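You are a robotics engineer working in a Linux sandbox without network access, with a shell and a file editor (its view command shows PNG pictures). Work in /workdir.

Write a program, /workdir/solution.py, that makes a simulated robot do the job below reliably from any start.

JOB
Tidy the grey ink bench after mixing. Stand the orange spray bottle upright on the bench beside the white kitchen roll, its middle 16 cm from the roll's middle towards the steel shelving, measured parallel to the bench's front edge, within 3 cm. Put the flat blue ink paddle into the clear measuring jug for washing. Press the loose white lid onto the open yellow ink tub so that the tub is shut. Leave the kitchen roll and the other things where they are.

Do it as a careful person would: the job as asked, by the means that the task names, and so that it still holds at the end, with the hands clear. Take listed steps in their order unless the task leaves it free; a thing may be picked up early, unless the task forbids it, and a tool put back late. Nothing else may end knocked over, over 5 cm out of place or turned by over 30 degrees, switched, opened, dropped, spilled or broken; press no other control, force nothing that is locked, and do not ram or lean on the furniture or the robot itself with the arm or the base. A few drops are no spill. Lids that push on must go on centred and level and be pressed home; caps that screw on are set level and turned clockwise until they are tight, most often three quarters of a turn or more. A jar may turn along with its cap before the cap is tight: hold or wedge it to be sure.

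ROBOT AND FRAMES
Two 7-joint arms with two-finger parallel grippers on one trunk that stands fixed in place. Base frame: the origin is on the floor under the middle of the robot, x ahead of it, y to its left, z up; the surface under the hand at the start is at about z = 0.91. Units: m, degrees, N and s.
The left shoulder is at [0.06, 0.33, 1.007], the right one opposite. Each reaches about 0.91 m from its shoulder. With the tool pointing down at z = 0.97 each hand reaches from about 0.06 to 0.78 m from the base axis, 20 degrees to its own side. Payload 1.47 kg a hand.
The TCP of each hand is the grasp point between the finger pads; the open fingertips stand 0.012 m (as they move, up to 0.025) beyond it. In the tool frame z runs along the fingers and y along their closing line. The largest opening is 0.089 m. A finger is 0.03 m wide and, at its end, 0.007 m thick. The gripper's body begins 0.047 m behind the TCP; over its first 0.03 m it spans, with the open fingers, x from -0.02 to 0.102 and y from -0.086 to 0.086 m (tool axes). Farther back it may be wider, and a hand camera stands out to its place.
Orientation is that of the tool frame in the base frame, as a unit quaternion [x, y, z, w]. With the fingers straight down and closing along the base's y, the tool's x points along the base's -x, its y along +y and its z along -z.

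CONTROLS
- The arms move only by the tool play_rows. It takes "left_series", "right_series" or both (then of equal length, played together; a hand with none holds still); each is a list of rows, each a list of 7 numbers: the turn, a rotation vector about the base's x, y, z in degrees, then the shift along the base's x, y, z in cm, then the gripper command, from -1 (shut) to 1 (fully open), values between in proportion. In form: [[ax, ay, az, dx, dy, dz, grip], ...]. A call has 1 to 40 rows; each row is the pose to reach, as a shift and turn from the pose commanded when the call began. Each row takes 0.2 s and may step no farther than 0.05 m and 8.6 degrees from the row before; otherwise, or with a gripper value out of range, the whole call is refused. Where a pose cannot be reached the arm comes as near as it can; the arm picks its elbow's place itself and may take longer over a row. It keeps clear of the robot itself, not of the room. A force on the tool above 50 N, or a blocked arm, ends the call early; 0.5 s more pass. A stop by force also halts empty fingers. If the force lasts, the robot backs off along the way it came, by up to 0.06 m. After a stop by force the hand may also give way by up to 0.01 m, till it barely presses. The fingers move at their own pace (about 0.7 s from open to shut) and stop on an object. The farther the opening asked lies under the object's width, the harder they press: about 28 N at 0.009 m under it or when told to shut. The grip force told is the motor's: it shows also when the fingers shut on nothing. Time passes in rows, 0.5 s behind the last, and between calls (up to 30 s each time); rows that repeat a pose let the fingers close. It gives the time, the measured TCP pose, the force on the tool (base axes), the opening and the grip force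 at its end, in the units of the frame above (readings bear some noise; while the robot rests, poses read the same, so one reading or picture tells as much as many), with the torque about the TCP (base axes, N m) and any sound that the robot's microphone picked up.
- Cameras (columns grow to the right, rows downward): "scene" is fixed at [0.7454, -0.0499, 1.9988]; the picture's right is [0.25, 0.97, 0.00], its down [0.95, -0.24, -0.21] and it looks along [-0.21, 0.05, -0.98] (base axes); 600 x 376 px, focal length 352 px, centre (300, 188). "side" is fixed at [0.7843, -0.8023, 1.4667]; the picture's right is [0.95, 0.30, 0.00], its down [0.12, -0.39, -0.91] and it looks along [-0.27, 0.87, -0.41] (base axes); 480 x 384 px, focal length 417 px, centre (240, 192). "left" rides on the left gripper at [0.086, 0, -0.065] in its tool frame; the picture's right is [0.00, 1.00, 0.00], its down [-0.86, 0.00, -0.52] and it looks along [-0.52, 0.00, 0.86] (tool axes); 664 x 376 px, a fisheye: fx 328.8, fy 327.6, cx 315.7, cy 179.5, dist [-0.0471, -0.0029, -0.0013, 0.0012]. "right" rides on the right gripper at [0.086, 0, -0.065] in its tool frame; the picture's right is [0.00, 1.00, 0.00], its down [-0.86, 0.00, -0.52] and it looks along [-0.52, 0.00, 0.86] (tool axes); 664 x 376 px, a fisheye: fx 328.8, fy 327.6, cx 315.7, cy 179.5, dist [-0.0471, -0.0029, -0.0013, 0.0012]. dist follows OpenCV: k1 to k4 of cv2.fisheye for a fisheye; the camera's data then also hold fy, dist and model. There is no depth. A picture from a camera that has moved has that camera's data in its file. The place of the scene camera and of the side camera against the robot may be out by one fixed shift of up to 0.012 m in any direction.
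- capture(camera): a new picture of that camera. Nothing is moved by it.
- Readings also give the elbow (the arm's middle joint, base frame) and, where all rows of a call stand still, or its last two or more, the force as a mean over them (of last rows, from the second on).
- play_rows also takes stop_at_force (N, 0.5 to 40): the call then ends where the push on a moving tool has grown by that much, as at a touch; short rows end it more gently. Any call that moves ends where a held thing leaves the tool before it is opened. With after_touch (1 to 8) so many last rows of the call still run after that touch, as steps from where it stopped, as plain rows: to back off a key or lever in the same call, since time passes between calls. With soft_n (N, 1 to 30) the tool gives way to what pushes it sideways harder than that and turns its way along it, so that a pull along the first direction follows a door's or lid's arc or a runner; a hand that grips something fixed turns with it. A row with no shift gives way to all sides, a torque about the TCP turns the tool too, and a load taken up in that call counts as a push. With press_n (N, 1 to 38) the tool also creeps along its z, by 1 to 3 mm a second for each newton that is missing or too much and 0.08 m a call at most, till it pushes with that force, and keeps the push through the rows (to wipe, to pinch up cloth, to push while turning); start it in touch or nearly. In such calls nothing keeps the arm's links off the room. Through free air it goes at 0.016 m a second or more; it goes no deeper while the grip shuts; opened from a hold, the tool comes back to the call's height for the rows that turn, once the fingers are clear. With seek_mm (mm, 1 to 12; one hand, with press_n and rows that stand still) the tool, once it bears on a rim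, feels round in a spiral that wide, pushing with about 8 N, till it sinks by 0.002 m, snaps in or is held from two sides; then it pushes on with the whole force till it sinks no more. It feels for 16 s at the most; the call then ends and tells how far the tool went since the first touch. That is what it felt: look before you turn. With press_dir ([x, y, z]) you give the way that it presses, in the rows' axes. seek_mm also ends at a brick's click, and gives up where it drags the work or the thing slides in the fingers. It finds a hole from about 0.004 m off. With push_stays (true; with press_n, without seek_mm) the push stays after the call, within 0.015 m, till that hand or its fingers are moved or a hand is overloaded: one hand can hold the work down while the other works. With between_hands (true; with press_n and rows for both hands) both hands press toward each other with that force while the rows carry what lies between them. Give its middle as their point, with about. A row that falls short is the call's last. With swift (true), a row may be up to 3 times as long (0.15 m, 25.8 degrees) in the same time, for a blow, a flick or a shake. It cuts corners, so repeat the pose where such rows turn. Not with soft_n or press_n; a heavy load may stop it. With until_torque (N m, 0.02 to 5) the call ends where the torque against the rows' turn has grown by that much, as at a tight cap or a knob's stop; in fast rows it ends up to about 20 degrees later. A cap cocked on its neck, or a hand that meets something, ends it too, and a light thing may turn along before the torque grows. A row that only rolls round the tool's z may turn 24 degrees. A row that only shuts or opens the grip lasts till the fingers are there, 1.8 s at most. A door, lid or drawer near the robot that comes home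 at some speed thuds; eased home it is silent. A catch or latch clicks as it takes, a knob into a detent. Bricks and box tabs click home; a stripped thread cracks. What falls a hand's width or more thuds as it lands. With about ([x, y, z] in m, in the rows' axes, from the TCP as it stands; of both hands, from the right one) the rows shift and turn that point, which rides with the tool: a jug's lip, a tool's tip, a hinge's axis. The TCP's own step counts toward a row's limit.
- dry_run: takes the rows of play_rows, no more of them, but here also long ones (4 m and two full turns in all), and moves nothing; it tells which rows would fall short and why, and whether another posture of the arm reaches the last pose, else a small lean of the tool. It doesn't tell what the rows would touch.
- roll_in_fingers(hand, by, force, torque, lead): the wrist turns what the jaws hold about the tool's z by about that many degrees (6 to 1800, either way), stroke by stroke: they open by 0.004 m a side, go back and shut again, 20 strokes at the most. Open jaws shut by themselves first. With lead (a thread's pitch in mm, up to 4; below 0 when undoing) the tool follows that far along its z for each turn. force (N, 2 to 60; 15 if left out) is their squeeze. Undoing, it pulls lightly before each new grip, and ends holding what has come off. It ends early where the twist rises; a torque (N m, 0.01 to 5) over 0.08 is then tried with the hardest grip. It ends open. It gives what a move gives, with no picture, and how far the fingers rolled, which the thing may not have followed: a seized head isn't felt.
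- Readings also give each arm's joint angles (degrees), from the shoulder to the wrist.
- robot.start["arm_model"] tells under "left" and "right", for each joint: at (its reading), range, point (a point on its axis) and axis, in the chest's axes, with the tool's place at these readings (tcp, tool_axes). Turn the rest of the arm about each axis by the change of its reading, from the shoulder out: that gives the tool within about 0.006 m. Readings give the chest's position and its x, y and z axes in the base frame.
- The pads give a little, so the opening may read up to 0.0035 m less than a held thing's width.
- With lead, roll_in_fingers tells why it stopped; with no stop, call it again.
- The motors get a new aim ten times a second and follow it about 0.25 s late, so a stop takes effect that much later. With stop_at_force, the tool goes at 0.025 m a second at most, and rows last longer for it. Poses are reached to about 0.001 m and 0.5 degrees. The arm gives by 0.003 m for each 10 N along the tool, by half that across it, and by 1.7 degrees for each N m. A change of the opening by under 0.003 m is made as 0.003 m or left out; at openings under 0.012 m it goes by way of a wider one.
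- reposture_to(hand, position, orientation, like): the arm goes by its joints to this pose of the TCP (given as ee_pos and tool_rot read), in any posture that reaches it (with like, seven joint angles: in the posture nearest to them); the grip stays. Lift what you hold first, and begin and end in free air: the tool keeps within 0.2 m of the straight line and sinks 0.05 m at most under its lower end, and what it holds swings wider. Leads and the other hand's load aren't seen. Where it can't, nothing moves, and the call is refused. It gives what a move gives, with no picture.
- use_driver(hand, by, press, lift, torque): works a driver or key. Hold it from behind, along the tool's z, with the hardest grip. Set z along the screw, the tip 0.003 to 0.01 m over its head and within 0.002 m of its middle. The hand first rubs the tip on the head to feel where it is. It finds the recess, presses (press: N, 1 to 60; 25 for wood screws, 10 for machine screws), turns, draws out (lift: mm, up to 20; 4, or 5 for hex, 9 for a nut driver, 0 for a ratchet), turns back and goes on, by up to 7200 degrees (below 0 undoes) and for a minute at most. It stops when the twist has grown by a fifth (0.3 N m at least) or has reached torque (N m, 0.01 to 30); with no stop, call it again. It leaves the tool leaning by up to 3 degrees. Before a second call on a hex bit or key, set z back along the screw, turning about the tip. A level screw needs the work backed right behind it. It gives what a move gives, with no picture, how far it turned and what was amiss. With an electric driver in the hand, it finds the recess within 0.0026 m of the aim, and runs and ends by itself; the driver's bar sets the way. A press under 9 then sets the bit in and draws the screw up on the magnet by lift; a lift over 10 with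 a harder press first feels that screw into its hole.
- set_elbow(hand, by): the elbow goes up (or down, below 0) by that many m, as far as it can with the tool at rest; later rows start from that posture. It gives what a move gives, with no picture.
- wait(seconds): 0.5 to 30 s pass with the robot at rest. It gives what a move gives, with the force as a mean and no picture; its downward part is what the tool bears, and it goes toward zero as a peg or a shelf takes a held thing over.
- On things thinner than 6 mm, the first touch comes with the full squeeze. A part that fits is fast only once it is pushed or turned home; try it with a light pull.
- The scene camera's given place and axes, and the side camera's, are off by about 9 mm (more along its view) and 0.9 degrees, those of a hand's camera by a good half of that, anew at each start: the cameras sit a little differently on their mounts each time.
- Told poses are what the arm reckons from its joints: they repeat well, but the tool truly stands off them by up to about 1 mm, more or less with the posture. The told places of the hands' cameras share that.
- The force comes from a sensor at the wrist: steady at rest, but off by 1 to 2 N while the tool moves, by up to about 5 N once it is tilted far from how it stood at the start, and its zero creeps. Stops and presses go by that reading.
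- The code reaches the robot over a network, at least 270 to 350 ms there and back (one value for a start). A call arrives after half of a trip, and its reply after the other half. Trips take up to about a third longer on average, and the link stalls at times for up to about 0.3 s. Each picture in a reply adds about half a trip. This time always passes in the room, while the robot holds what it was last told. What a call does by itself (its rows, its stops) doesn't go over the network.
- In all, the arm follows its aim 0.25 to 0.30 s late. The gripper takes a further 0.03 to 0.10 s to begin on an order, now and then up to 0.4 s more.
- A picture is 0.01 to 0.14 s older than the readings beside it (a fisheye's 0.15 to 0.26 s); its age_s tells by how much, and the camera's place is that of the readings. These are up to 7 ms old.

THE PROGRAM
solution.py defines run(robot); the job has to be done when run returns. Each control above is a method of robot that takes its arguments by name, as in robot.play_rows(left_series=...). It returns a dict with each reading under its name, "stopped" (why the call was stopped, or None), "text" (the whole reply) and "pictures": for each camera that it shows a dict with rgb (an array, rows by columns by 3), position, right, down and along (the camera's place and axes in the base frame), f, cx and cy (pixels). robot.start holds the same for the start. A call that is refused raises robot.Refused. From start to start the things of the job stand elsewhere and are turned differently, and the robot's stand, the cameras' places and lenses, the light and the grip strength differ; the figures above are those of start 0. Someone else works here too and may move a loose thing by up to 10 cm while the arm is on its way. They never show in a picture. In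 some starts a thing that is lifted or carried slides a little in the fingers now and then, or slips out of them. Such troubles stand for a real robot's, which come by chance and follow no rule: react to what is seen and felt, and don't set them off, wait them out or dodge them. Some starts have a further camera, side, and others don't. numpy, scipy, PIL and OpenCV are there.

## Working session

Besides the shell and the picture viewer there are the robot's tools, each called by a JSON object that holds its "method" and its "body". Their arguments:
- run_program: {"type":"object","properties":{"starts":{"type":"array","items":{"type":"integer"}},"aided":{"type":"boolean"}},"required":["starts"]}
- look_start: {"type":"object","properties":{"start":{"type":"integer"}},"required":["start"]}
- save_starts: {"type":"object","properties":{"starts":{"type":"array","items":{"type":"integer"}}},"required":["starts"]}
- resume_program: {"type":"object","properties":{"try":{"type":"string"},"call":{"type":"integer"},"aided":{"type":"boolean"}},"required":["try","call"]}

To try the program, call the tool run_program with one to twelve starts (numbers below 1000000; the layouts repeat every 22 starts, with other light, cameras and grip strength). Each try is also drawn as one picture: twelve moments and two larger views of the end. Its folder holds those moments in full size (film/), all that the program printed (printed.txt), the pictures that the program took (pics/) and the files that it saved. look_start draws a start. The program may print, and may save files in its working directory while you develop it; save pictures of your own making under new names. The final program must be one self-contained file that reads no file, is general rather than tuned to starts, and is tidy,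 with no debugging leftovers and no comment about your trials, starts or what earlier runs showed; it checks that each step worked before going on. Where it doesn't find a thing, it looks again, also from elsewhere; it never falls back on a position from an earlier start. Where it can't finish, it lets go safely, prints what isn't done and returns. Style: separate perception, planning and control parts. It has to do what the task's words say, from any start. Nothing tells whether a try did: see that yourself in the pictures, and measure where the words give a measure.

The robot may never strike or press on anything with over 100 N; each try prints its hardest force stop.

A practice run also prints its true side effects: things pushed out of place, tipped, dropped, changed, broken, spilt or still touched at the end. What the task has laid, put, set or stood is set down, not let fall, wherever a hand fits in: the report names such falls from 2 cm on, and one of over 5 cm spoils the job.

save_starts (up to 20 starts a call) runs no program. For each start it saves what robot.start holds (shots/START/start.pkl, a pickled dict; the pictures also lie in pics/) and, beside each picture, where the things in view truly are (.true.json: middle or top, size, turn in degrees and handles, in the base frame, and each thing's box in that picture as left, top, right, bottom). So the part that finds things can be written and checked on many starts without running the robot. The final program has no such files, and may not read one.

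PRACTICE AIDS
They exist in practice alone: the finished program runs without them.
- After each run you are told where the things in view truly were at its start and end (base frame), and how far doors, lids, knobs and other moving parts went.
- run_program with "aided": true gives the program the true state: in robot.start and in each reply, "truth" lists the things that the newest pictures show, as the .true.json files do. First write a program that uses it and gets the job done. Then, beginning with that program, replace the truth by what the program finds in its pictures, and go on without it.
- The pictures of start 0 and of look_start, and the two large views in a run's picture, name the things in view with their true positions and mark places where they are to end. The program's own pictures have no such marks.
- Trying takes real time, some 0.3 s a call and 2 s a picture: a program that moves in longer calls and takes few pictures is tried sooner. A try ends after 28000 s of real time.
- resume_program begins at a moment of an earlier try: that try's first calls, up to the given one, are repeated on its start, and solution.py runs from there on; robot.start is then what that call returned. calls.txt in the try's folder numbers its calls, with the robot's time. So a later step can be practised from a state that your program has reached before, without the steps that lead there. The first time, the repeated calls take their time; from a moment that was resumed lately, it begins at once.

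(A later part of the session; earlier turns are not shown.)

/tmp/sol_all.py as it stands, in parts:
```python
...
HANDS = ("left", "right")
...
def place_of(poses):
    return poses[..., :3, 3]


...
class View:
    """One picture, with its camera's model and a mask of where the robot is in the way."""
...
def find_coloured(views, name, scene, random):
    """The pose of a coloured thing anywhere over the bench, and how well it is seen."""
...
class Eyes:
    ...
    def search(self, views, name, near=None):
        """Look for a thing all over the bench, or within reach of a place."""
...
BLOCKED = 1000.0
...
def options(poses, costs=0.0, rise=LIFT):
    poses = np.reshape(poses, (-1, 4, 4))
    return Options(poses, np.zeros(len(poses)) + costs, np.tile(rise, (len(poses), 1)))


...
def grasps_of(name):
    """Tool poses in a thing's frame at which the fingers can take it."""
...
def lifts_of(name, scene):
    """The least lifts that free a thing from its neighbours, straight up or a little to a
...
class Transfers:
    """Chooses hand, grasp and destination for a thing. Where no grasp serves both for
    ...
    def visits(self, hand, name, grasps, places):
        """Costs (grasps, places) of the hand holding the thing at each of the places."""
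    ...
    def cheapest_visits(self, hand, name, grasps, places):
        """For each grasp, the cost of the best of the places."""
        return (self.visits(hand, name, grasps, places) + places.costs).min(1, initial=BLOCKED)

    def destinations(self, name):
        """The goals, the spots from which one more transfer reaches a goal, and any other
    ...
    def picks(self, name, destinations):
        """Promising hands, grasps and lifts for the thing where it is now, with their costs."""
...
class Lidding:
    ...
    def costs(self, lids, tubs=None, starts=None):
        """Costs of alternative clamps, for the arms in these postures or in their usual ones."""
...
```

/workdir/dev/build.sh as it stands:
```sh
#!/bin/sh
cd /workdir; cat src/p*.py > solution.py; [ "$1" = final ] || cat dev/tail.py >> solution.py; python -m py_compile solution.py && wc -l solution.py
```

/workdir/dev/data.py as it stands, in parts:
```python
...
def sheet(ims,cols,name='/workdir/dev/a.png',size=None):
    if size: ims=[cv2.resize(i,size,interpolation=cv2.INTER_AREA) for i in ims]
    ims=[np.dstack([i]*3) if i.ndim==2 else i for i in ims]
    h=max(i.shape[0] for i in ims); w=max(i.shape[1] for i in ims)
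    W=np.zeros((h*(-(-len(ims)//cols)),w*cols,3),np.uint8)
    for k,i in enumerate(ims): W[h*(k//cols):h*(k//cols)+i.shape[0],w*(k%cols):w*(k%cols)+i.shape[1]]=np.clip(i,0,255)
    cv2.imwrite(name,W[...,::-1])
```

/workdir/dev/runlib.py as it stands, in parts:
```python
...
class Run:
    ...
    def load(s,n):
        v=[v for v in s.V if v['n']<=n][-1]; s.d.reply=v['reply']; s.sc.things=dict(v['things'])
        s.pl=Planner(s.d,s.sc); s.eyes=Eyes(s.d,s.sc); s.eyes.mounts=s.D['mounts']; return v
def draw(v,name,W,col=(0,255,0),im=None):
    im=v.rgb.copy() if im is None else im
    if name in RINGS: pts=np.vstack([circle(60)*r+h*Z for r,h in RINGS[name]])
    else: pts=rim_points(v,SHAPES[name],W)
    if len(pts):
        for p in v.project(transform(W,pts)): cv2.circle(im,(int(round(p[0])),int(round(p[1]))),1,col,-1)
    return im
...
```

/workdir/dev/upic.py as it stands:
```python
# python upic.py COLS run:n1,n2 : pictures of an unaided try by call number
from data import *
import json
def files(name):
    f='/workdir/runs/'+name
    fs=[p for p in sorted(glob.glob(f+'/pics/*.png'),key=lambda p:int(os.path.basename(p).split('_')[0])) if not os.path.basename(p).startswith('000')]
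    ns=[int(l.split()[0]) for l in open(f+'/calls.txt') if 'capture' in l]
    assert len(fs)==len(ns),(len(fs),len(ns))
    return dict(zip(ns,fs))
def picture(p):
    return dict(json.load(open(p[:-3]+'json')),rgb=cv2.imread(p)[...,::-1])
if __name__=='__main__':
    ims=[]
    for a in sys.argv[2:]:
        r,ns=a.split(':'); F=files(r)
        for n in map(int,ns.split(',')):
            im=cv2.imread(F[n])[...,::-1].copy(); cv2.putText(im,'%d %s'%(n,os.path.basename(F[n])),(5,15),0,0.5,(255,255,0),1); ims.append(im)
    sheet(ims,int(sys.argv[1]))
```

View /workdir/dev/a.png

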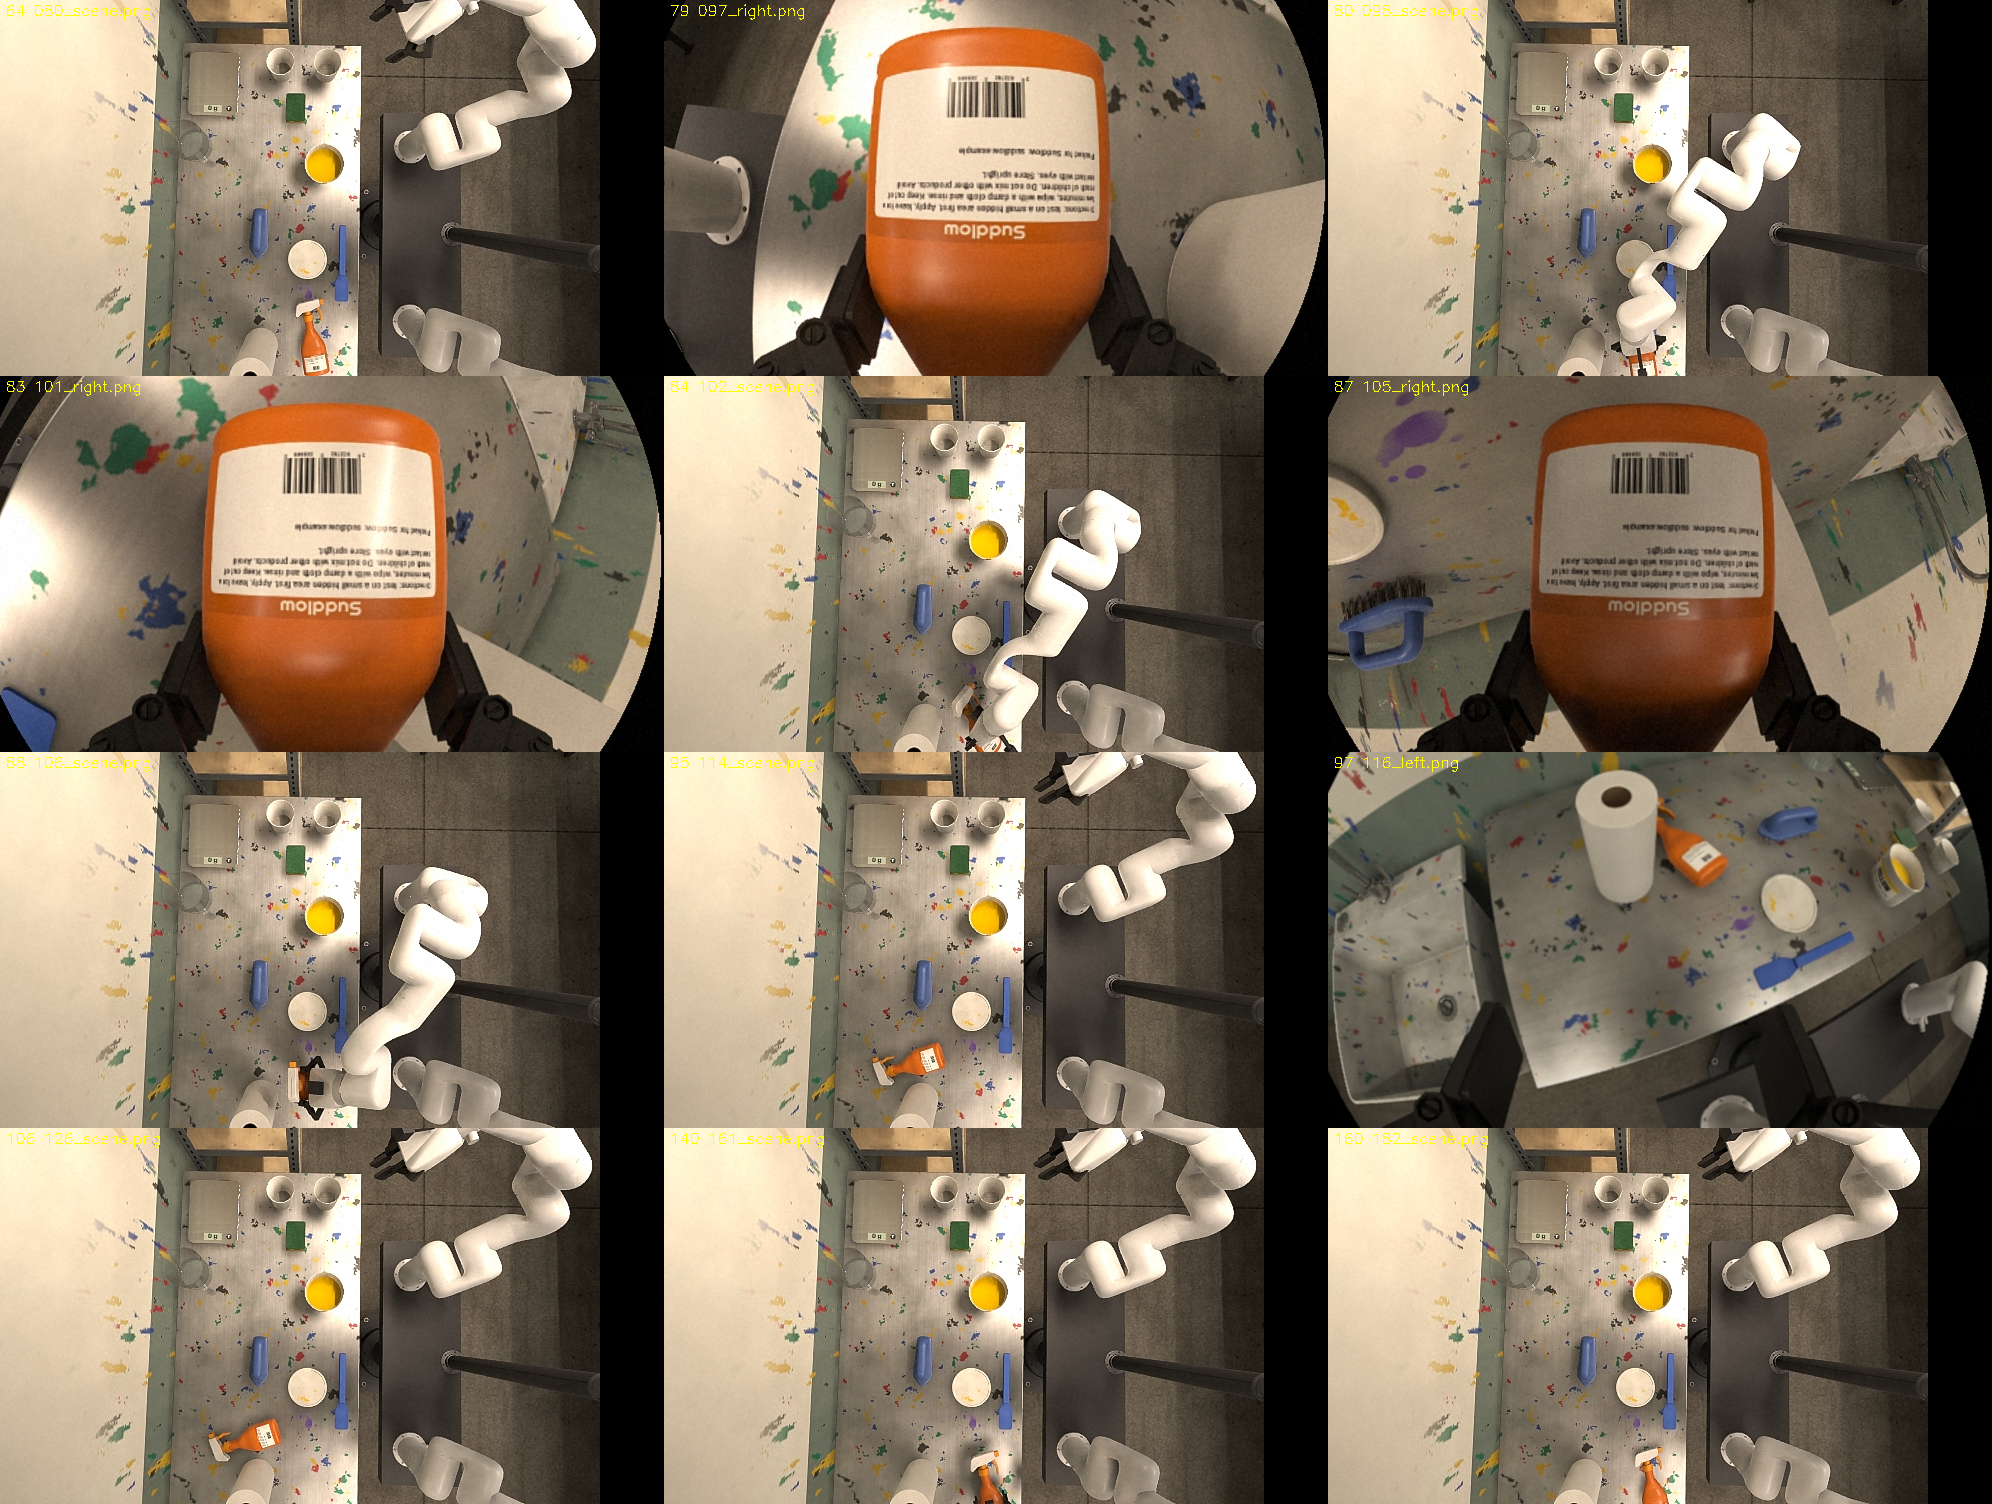

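```bash
cd /workdir/dev; python upic.py 3 046_start139:176,180,181,182,184,185,186,220,221,222,230,231
```

```text
(no output)
```

View /workdir/dev/a.png

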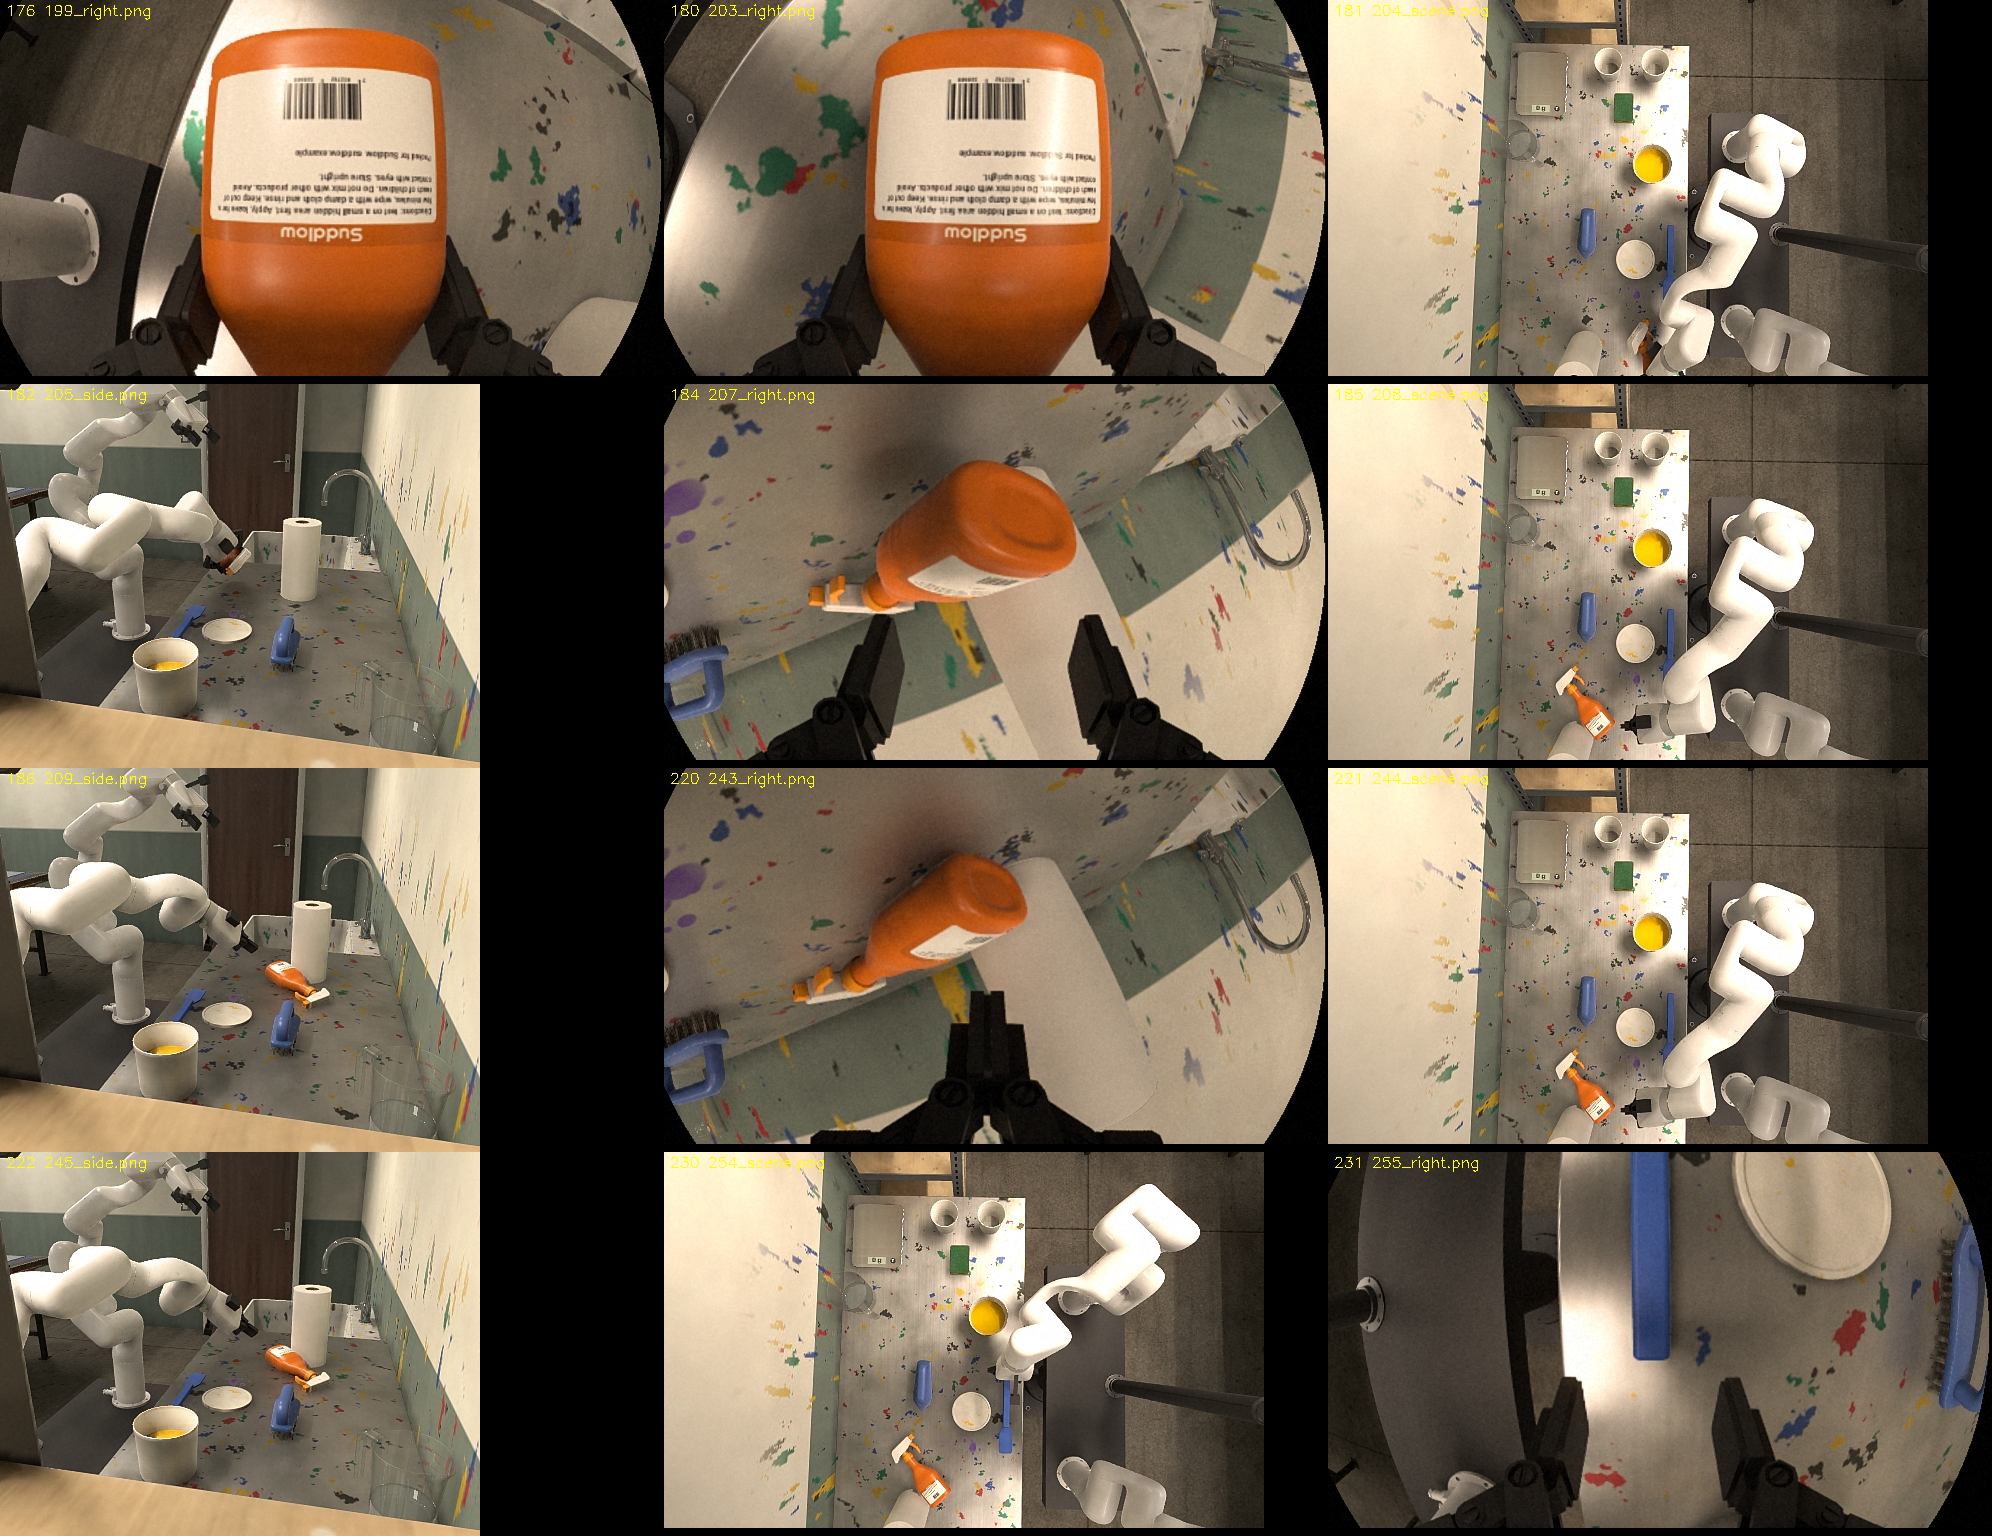

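```bash
cd /workdir/dev; export OMP_NUM_THREADS=1 OPENBLAS_NUM_THREADS=1; cat > t25.py <<'E'
from runlib import *
from upic import files,picture
r=Run('035_start69'); v=r.load(20); print({k:place_of(p).round(3) for k,p in r.sc.things.items()})
F=files('046_start135'); nob=(np.zeros((0,3)),np.zeros(0))
out=[]
for ns in ((44,45,46,47,51,53),(75,76,78,80,82,83,84,85),(101,102,104,106,108,109,110,111)):
    vs=[View(os.path.basename(F[n]).split('_')[1][:-4],picture(F[n]),nob,np.eye(4),{}) for n in ns]
    W,c=find_coloured(vs,'bottle',r.sc,np.random.default_rng(0)); print(c,W.round(3)); out.append(W)
pickle.dump(out,open('b135.pkl','wb'))
sheet([draw(w,'bottle',W) for w in vs[:6]],3)
E
python t25.py
```

```text
{}
0.7034813690213321 [[ 0.897 -0.107  0.43   0.554]
 [-0.44  -0.11   0.891  0.359]
 [-0.048 -0.988 -0.146  0.948]
 [ 0.     0.     0.     1.   ]]
0.5697152566692454 [[ 0.903  0.031 -0.429  0.559]
 [-0.423 -0.12  -0.898  0.362]
 [-0.08   0.992 -0.095  0.956]
 [ 0.     0.     0.     1.   ]]
0.6405399195913893 [[ 0.858  0.033 -0.513  0.573]
 [-0.508 -0.091 -0.856  0.379]
 [-0.075  0.995 -0.061  0.954]
 [ 0.     0.     0.     1.   ]]
```

View /workdir/dev/a.png

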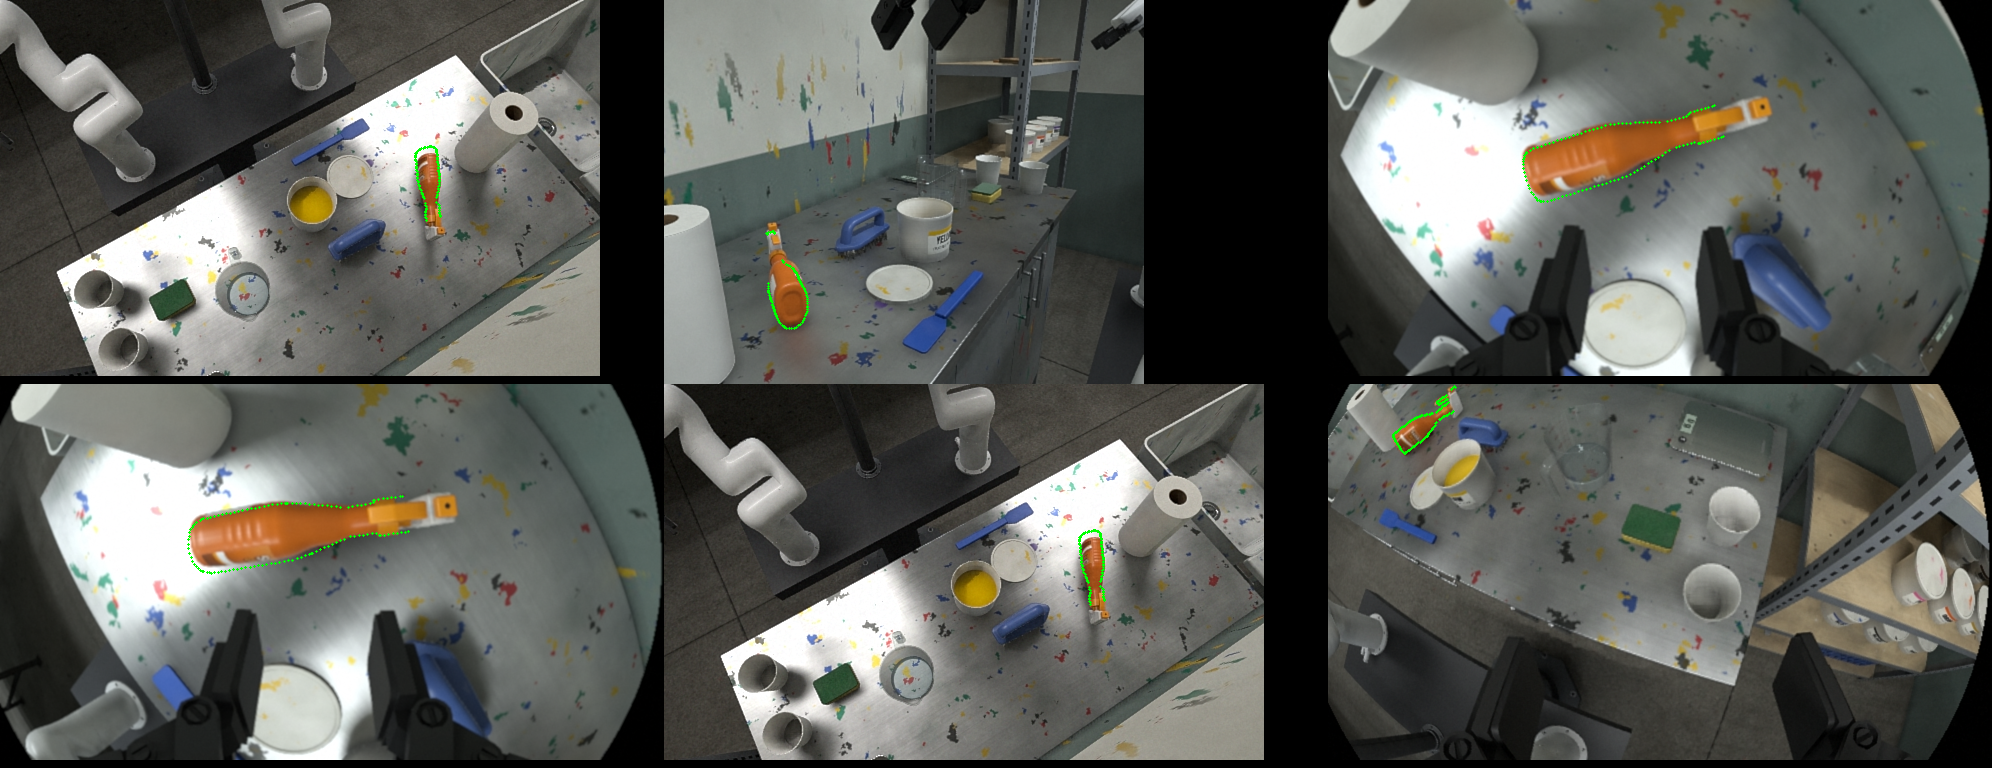

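```bash
cd /workdir/dev; export OMP_NUM_THREADS=1 OPENBLAS_NUM_THREADS=1; cat > t26.py <<'E'
from runlib import *
r=Run('035_start69'); v=r.load(24); print({k:place_of(p).round(3) for k,p in r.sc.things.items()})
B=pickle.load(open('b135.pkl','rb'))
for W in B[1:]:
    r.sc.things['bottle']=W; T=Transfers(r.pl); name='bottle'
    G=grasps_of(name); z=np.abs(G.poses[:,2,1])>0.9; print(len(G.poses),'across Z',z.sum(), 'from trigger side',(z&(G.poses[:,1,2]<0)).sum())
    here=lifts_of(name,r.sc); print(here.costs.round(1))
    dest=T.destinations(name); print([len(d.poses) for d in dest])
    for h in HANDS:
        c=T.visits(h,name,G,here).min(1); ok=c<BLOCKED; print(h,ok.sum(),(ok&z).sum())
        for g,cc in zip(G.poses[ok],c[ok]):
            print('   ',place_of(g).round(3),g[:3,2].round(2),g[:3,0].round(2),round(cc,1),[round(T.cheapest_visits(h,name,options(g),d)[0],1) for d in dest])
    print(len(T.picks(name,dest)))
E
python t26.py
```

```text
{'bottle': array([0.706, 0.132, 0.942]), 'paddle': array([0.385, 0.197, 0.916]), 'brush': array([0.658, 0.103, 0.91 ]), 'tub': array([0.532, 0.041, 0.91 ]), 'roll': array([0.626, 0.526, 0.91 ]), 'lid': array([0.5  , 0.187, 0.91 ]), 'jug': array([ 0.636, -0.203,  0.91 ])}
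251 across Z 45 from trigger side 21
[1.2 1.3 1.3 1.3 1.3 1.3 1.3]
[120, 200, 100]
left 15 15
    [0.085 0.012 0.   ] [ 0. -1.  0.] [-1.  0.  0.] 0.7 [np.float64(1000.0), np.float64(1000.0), np.float64(1000.0)]
    [0.085 0.012 0.   ] [ 0.09 -1.    0.  ] [-1.   -0.09  0.  ] 0.6 [np.float64(1000.0), np.float64(1000.0), np.float64(1000.0)]
    [0.085 0.012 0.   ] [ 0.09 -1.    0.  ] [ 1.    0.09 -0.  ] 0.2 [np.float64(1000.0), np.float64(1000.0), np.float64(1000.0)]
    [0.085 0.012 0.   ] [ 0.17 -0.98  0.  ] [ 0.98  0.17 -0.  ] 0.2 [np.float64(1000.0), np.float64(1000.0), np.float64(1000.0)]
    [0.085 0.012 0.   ] [ 0.26 -0.97  0.  ] [ 0.97  0.26 -0.  ] 0.2 [np.float64(1000.0), np.float64(1000.0), np.float64(1000.0)]
    [0.085 0.012 0.   ] [ 0.17 -0.98  0.  ] [-0.98 -0.17  0.  ] 0.5 [np.float64(1000.0), np.float64(1000.0), np.float64(1000.0)]
    [0.085 0.012 0.   ] [ 0.34 -0.94  0.  ] [ 0.94  0.34 -0.  ] 0.2 [np.float64(1000.0), np.float64(1000.0), np.float64(1000.0)]
    [0.085 0.012 0.   ] [ 0. -1.  0.] [ 1.  0. -0.] 0.2 [np.float64(1000.0), np.float64(1000.0), np.float64(1000.0)]
    [0.085 0.012 0.   ] [ 0.42 -0.91  0.  ] [ 0.91  0.42 -0.  ] 0.2 [np.float64(1000.0), np.float64(1000.0), np.float64(1000.0)]
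    [0.085 0.012 0.   ] [ 0.5  -0.87  0.  ] [ 0.87  0.5  -0.  ] 0.2 [np.float64(1000.0), np.float64(1000.0), np.float64(1000.0)]
    [0.085 0.012 0.   ] [ 0.5  -0.87  0.  ] [-0.87 -0.5   0.  ] 0.2 [np.float64(1000.0), np.float64(1000.0), np.float64(1000.0)]
    [0.085 0.012 0.   ] [ 0.26 -0.97  0.  ] [-0.97 -0.26  0.  ] 0.4 [np.float64(1000.0), np.float64(1000.0), np.float64(1000.0)]
    [0.085 0.012 0.   ] [ 0.42 -0.91  0.  ] [-0.91 -0.42  0.  ] 0.3 [np.float64(1000.0), np.float64(1000.0), np.float64(1000.0)]
    [0.085 0.012 0.   ] [ 0.57 -0.82  0.  ] [ 0.82  0.57 -0.  ] 0.2 [np.float64(1000.0), np.float64(1000.0), np.float64(1000.0)]
    [0.085 0.012 0.   ] [ 0.57 -0.82  0.  ] [-0.82 -0.57  0.  ] 0.2 [np.float64(1000.0), np.float64(1000.0), np.float64(1000.0)]
right 0 0
0
251 across Z 45 from trigger side 21
[1.2 1.3 1.3 1.3 1.3 1.3 1.3]
[120, 200, 100]
left 17 17
    [0.085 0.012 0.   ] [ 0. -1.  0.] [-1.  0.  0.] 0.4 [np.float64(1000.0), np.float64(1000.0), np.float64(1000.0)]
    [0.085 0.012 0.   ] [-0.09 -1.    0.  ] [-1.    0.09  0.  ] 0.4 [np.float64(1000.0), np.float64(1000.0), np.float64(1000.0)]
    [0.085 0.012 0.   ] [ 0.09 -1.    0.  ] [-1.   -0.09  0.  ] 0.3 [np.float64(1000.0), np.float64(1000.0), np.float64(1000.0)]
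    [0.085 0.012 0.   ] [-0.17 -0.98  0.  ] [-0.98  0.17  0.  ] 0.4 [np.float64(1000.0), np.float64(1000.0), np.float64(1000.0)]
    [0.085 0.012 0.   ] [ 0.09 -1.    0.  ] [ 1.    0.09 -0.  ] 0.2 [np.float64(1000.0), np.float64(1000.0), np.float64(1000.0)]
    [0.085 0.012 0.   ] [ 0.17 -0.98  0.  ] [ 0.98  0.17 -0.  ] 0.2 [np.float64(1000.0), np.float64(1000.0), np.float64(1000.0)]
    [0.085 0.012 0.   ] [ 0.26 -0.97  0.  ] [ 0.97  0.26 -0.  ] 0.2 [np.float64(1000.0), np.float64(1000.0), np.float64(1000.0)]
    [0.085 0.012 0.   ] [ 0.17 -0.98  0.  ] [-0.98 -0.17  0.  ] 0.3 [np.float64(1000.0), np.float64(1000.0), np.float64(1000.0)]
    [0.085 0.012 0.   ] [ 0.34 -0.94  0.  ] [ 0.94  0.34 -0.  ] 0.2 [np.float64(1000.0), np.float64(1000.0), np.float64(1000.0)]
    [0.085 0.012 0.   ] [ 0. -1.  0.] [ 1.  0. -0.] 0.2 [np.float64(1000.0), np.float64(1000.0), np.float64(1000.0)]
    [0.085 0.012 0.   ] [ 0.42 -0.91  0.  ] [ 0.91  0.42 -0.  ] 0.2 [np.float64(1000.0), np.float64(1000.0), np.float64(1000.0)]
    [0.085 0.012 0.   ] [ 0.5  -0.87  0.  ] [ 0.87  0.5  -0.  ] 0.2 [np.float64(1000.0), np.float64(1000.0), np.float64(1000.0)]
    [0.085 0.012 0.   ] [ 0.5  -0.87  0.  ] [-0.87 -0.5   0.  ] 0.2 [np.float64(1000.0), np.float64(1000.0), np.float64(1000.0)]
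    [0.085 0.012 0.   ] [ 0.26 -0.97  0.  ] [-0.97 -0.26  0.  ] 0.2 [np.float64(1000.0), np.float64(1000.0), np.float64(1000.0)]
    [0.085 0.012 0.   ] [ 0.42 -0.91  0.  ] [-0.91 -0.42  0.  ] 0.2 [np.float64(1000.0), np.float64(1000.0), np.float64(1000.0)]
    [0.085 0.012 0.   ] [ 0.57 -0.82  0.  ] [ 0.82  0.57 -0.  ] 0.3 [np.float64(1000.0), np.float64(1000.0), np.float64(1000.0)]
    [0.085 0.012 0.   ] [ 0.57 -0.82  0.  ] [-0.82 -0.57  0.  ] 0.3 [np.float64(1000.0), np.float64(1000.0), np.float64(1000.0)]
right 0 0
0
```

```bash
cd /workdir/dev; cat resume.sh; cat > t27.py <<'E'
import glob,re,collections
rows=[]
for f in sorted(glob.glob('/workdir/runs/03[1-6]_*/log.txt')+glob.glob('/workdir/runs/04[45]_*/log.txt')):
    cur=None
    for l in open(f):
        if re.search(r'\s pick ',l) and 'SETBACK' not in l: cur=dict(run=f.split('/')[-2],name=l.split()[-1],seen=[],slip=None,g=None,low=False); rows.append(cur)
        if cur is None: continue
        m=re.search(r'plan -> (\w+) c(\S+) \((\S+) (\S+) (\S+)\) tilt(\S+) cam(\S+)',l)
        if m: cur['g']=(m[1],float(m[3]),float(m[5]),float(m[6]),int(m[7]))
        m=re.search(r'grasp_seen -> \w+ \((\S+) (\S+) (\S+)\) tilt(\S+).*true tilt (\S+)',l)
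        if m: cur['seen'].append((float(m[1]),float(m[3]),float(m[4]),float(m[5])))
        if 'grip ->' in l and 'grip' not in cur: cur['grip']=1
        if 'left the tool' in l and cur['slip'] is None and not cur['low']: cur['slip']=len(cur['seen'])
        if ' lower ' in l: cur['low']=True
B=[r for r in rows if r['name']=='bottle' and r['g'] and r.get('grip') and r['g'][1]<0.12]
print(len(B),collections.Counter(r['slip'] for r in B))
for key,fn in (('tilt',lambda g:int(g[3]//10*10)),('depth',lambda g:abs(g[2])),('cam',lambda g:g[4]),('hand',lambda g:g[0])):
    d=collections.defaultdict(lambda:[0,0,0])
    for r in B: k=fn(r['g']); d[k][0]+=1; d[k][1]+=r['slip']==0; d[k][2]+=bool(r['slip'])
    print(key,sorted(d.items()))
for r in B:
    if r['slip']: print(r['run'],r['g'],r['seen'][:r['slip']][-3:])
E
python t27.py
```

```text
#!/bin/sh
# resume.sh RUN CALL HOLD GRIPCALL STEPS
cd /workdir; sh dev/build.sh; echo "_RUN,_CALL,_HOLD,_GRIP,_STEPS='$1',$2,$3,$4,'$5'" >> solution.py; cat dev/resume_tail.py >> solution.py
181 Counter({None: 153, 1: 12, 0: 11, 2: 2, 3: 2, 5: 1})
tilt [(-40, [33, 0, 2]), (-30, [8, 2, 1]), (-20, [40, 2, 6]), (-10, [12, 1, 1]), (0, [7, 1, 1]), (10, [13, 0, 1]), (20, [34, 1, 4]), (30, [32, 4, 1]), (40, [2, 0, 0])]
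depth [(0.0, [82, 7, 7]), (0.002, [1, 0, 0]), (0.003, [90, 4, 9]), (0.005, [8, 0, 1])]
cam [(-1, [56, 3, 5]), (1, [125, 8, 12])]
hand [('left', [152, 9, 16]), ('right', [29, 2, 1])]
031_start50 ('left', 0.085, 0.003, 20.0, 1) [(0.084, 0.003, 20.3, 95.0)]
031_start50 ('left', 0.085, 0.003, 10.0, -1) [(0.086, 0.004, 9.8, 95.0)]
031_start53 ('left', 0.085, 0.0, 35.0, 1) [(0.085, 0.001, 35.4, 94.0)]
033_start70 ('left', 0.085, -0.005, -25.0, -1) [(0.078, -0.02, 5.3, 107.0), (0.072, -0.023, 21.5, 110.0), (0.072, -0.023, 21.5, 110.0)]
033_start72 ('left', 0.085, 0.003, 5.0, -1) [(0.081, -0.035, 7.1, 91.0)]
033_start74 ('left', 0.085, 0.003, 20.0, 1) [(0.085, 0.004, 20.3, 95.0)]
033_start76 ('left', 0.085, 0.003, -15.0, 1) [(0.084, -0.028, -14.7, 95.0)]
034_start70 ('left', 0.085, 0.0, -15.0, 1) [(0.085, 0.0, -15.0, 95.0)]
035_start79 ('left', 0.085, 0.0, 25.0, 1) [(0.084, 0.001, 25.4, 95.0)]
036_start91 ('left', 0.085, 0.003, 20.0, 1) [(0.084, 0.003, 19.8, 95.0), (0.084, 0.003, 20.1, 104.0)]
036_start91 ('left', 0.085, 0.003, -35.0, -1) [(0.084, 0.003, -33.8, 95.0), (0.084, 0.003, -34.4, 78.0), (0.084, 0.004, -34.0, 32.0)]
044_start101 ('left', 0.085, 0.003, -15.0, 1) [(0.083, 0.003, -15.8, 95.0), (0.084, 0.004, -14.3, 77.0), (0.083, 0.002, -16.3, 35.0)]
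044_start101 ('left', 0.085, 0.003, -10.0, 1) [(0.083, 0.002, -11.7, 95.0)]
044_start101 ('left', 0.085, 0.0, -15.0, 1) [(0.088, -0.031, -23.9, 95.0)]
044_start101 ('left', 0.085, 0.0, -15.0, 1) [(0.085, -0.002, -16.5, 95.0), (0.084, 0.001, -14.3, 81.0)]
044_start102 ('left', 0.085, 0.0, -35.0, -1) [(0.096, -0.043, -36.6, 95.0)]
044_start96 ('right', 0.085, 0.0, -15.0, 1) [(0.084, -0.004, -1.5, 109.0)]
```

```bash
cd /workdir; ls; wc -l src/*.py; cat src/p3a_state.py
```

```text
__pycache__
dev
pics
runs
shots
solution.py
src
src_bak0
src_bak1
src_bak2
src_bak3
src_bak4
src_bak5
src_bak6
src_bak7
start0
   376 src/p0_geometry.py
   215 src/p1a_views.py
   263 src/p1b_find.py
   150 src/p1c_eyes.py
   266 src/p2a_paths.py
   327 src/p2b_places.py
   174 src/p2c_lid.py
   144 src/p3a_state.py
   570 src/p4_job.py
  2485 total


# =============================================================================
# Control: the robot's readings and its motions
# =============================================================================

GIVE = 0.0004        # how far the hands close in on the lid for each newton that is missing
YIELD = 0.0003       # how far an arm gives way along the tool for each newton
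SQUEEZE = 17.0       # the force with which both hands clamp the lid


class Driver:
    """Plays tool paths on the robot and keeps its latest readings."""

    def __init__(self, robot):
        self.robot, self.reply = robot, robot.start
        self.arms = {hand: Arm(hand, robot.start) for hand in HANDS}
        self.asked = {hand: OPEN for hand in HANDS}
        self.zeros = {hand: np.zeros(3) for hand in HANDS}
        self.span = WIDE    # how far from the middle of a clamped lid the hands are told to be
        self.snaps = 0      # how often a snap has been heard

    def pose(self, hand):
        axes = Rotation.from_quat(self.reply[f"{hand}_tool_rot"]).as_matrix()
        return pose(self.reply[f"{hand}_ee_pos"], axes)

    def joints(self, hand):
        return np.array(self.reply[f"{hand}_joint angles"]) * DEG

    def opening(self, hand):
        return self.reply[f"{hand}_gripper_width"]

    def has_lost(self, hand, width):
        """Whether a hand has lost its grip on a part of that width."""
        return self.opening(hand) < 0.75 * width or "left the tool" in (self.reply["stopped"] or "")

    def force(self, hand):
        """The force on a tool, beyond what it read when last tared."""
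        return self.reply.get(f"{hand}_mean force", self.reply[f"{hand}_force"]) - self.zeros[hand]

    def balls(self, hand):
        centres, radii = self.arms[hand].balls(self.joints(hand)[None], self.opening(hand))
        return centres[0], radii

    def picture(self, camera):
        return self.robot.capture(camera=camera)["pictures"][camera]

    def settle(self):
        self.reply = self.robot.wait(seconds=0.5)

    def tare(self):
        self.settle()
        self.zeros = {hand: self.zeros[hand] + self.force(hand) for hand in HANDS}

    def rows(self, hand, start, path):
        turns = rotation_vector(axes_of(path) @ axes_of(start).T) / DEG
        shifts = (place_of(path) - place_of(start)) * 100
        grips = np.full(len(path), 2 * self.asked[hand] / OPEN - 1)
        return np.c_[turns, shifts, grips].tolist()

    @staticmethod
    def subdivided(paths, pace):
        """The hands' paths with poses put in between, so that no row is too long."""
        counts = 1
        for path in paths.values():
            moves = inverse(path[:-1]) @ path[1:]
            size = np.maximum(norm(place_of(moves)) / 0.04,
                              norm(rotation_vector(axes_of(moves))) / (7.5 * DEG))
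            counts = np.maximum(counts, np.ceil(size / pace).astype(int))
        return {hand: np.concatenate([path[:1], *map(line, path[:-1], path[1:], counts)])
                for hand, path in paths.items()}

    def play(self, paths, pace=1.0, starts=None, **options):
        """Move the hands along their paths; tells whether they got to the end. The
        starts are the poses last commanded, where a load keeps the tools from them."""
        starts = starts or {hand: self.pose(hand) for hand in paths}
        paths = self.subdivided({hand: np.concatenate([starts[hand][None], path.reshape(-1, 4, 4)])
                                 for hand, path in paths.items()}, pace)
        steps = np.arange(1, len(next(iter(paths.values()))))
        for part in np.array_split(steps, -(-len(steps) // 40)):
            series = {f"{hand}_series": self.rows(hand, path[part[0] - 1], path[part])
                      for hand, path in paths.items()}
            try:
                self.reply = self.robot.play_rows(**series, **options)
            except self.robot.Refused as refusal:
                raise Setback(f"a move was refused: {refusal}") from refusal
            self.snaps += "snap" in str(self.reply.get("heard"))
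            if self.reply["stopped"] or any("out of reach" in key for key in self.reply):
                return False
        return True

    def move(self, paths, pace=1.0, **options):
        if not self.play(paths, pace, **options):
            raise Setback(f"a move was cut short: {self.reply['stopped'] or 'out of reach'}")

    def grip(self, hand, opening):
        if opening != self.asked[hand]:
            self.asked[hand] = opening
            self.play({hand: self.pose(hand)})

    def touch(self, hand, expected, force=3.0, beyond=0.015):
        """Lower the tool until it meets something at about the expected pose; tells
        whether it did."""
        start = self.pose(hand)
        near = shifted(expected, min(0.006, start[2, 3] - expected[2, 3]) * Z)
        if self.play({hand: near}, 0.12, stop_at_force=2 * force):
            self.play({hand: shifted(expected, -beyond * Z)}, 0.03, stop_at_force=force)
        return "force" in (self.reply["stopped"] or "")

    def press(self, hand, force, slide=0 * Z):
        """Push along the fingers, moving on sideways if asked."""
        steps = 6 + int(norm(slide) / 0.004)
        start = self.pose(hand)
        self.play({hand: line(start, shifted(start, slide), steps)}, press_n=force)

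    def squeeze(self):
        """The force with which the hands press on what is between them."""
        outward = unit(place_of(self.pose("left") - self.pose("right")))
        return outward @ (self.force("left") - self.force("right")) / 2

    def borne(self):
        """The force with which both tools together are pushed upwards."""
        return sum(self.force(hand)[2] for hand in HANDS)

    def clamped(self):
        """The pose of a lid between the hands, and how far the hands are from its middle."""
        left, right = (place_of(self.pose(hand)) for hand in HANDS)
        return (pose((left + right) / 2 - CLAMP_HEIGHT * Z, axes_from(Z, left - right)),
                norm(left - right) / 2)

    def carry(self, goal, pace=0.5, span=None):
        """Move both hands as if they took a lid straight to a goal; tells whether they got
        there. They end at that span, or else at the one that should give the right squeeze."""
        lid, radius = self.clamped()
        yielded = (radius - self.span) * lid[:3, 0]
        starts = {hand: shifted(self.pose(hand), -SIDE[hand] * yielded
                                - YIELD * self.force(hand)[2] * Z) for hand in HANDS}
        self.span = span or self.span - np.clip(GIVE * (SQUEEZE - self.squeeze()), -0.0025, 0.0025)
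        lids = line(lid, goal, 1 + int(norm(goal[:2, 0] - lid[:2, 0]) / 0.1))
        paths = {hand: clamp_pose(hand, lids, self.span) for hand in HANDS}
        arrived = self.play(paths, pace, starts)
        if self.reply["stopped"]:
            self.span = self.clamped()[1]
        return arrived
```

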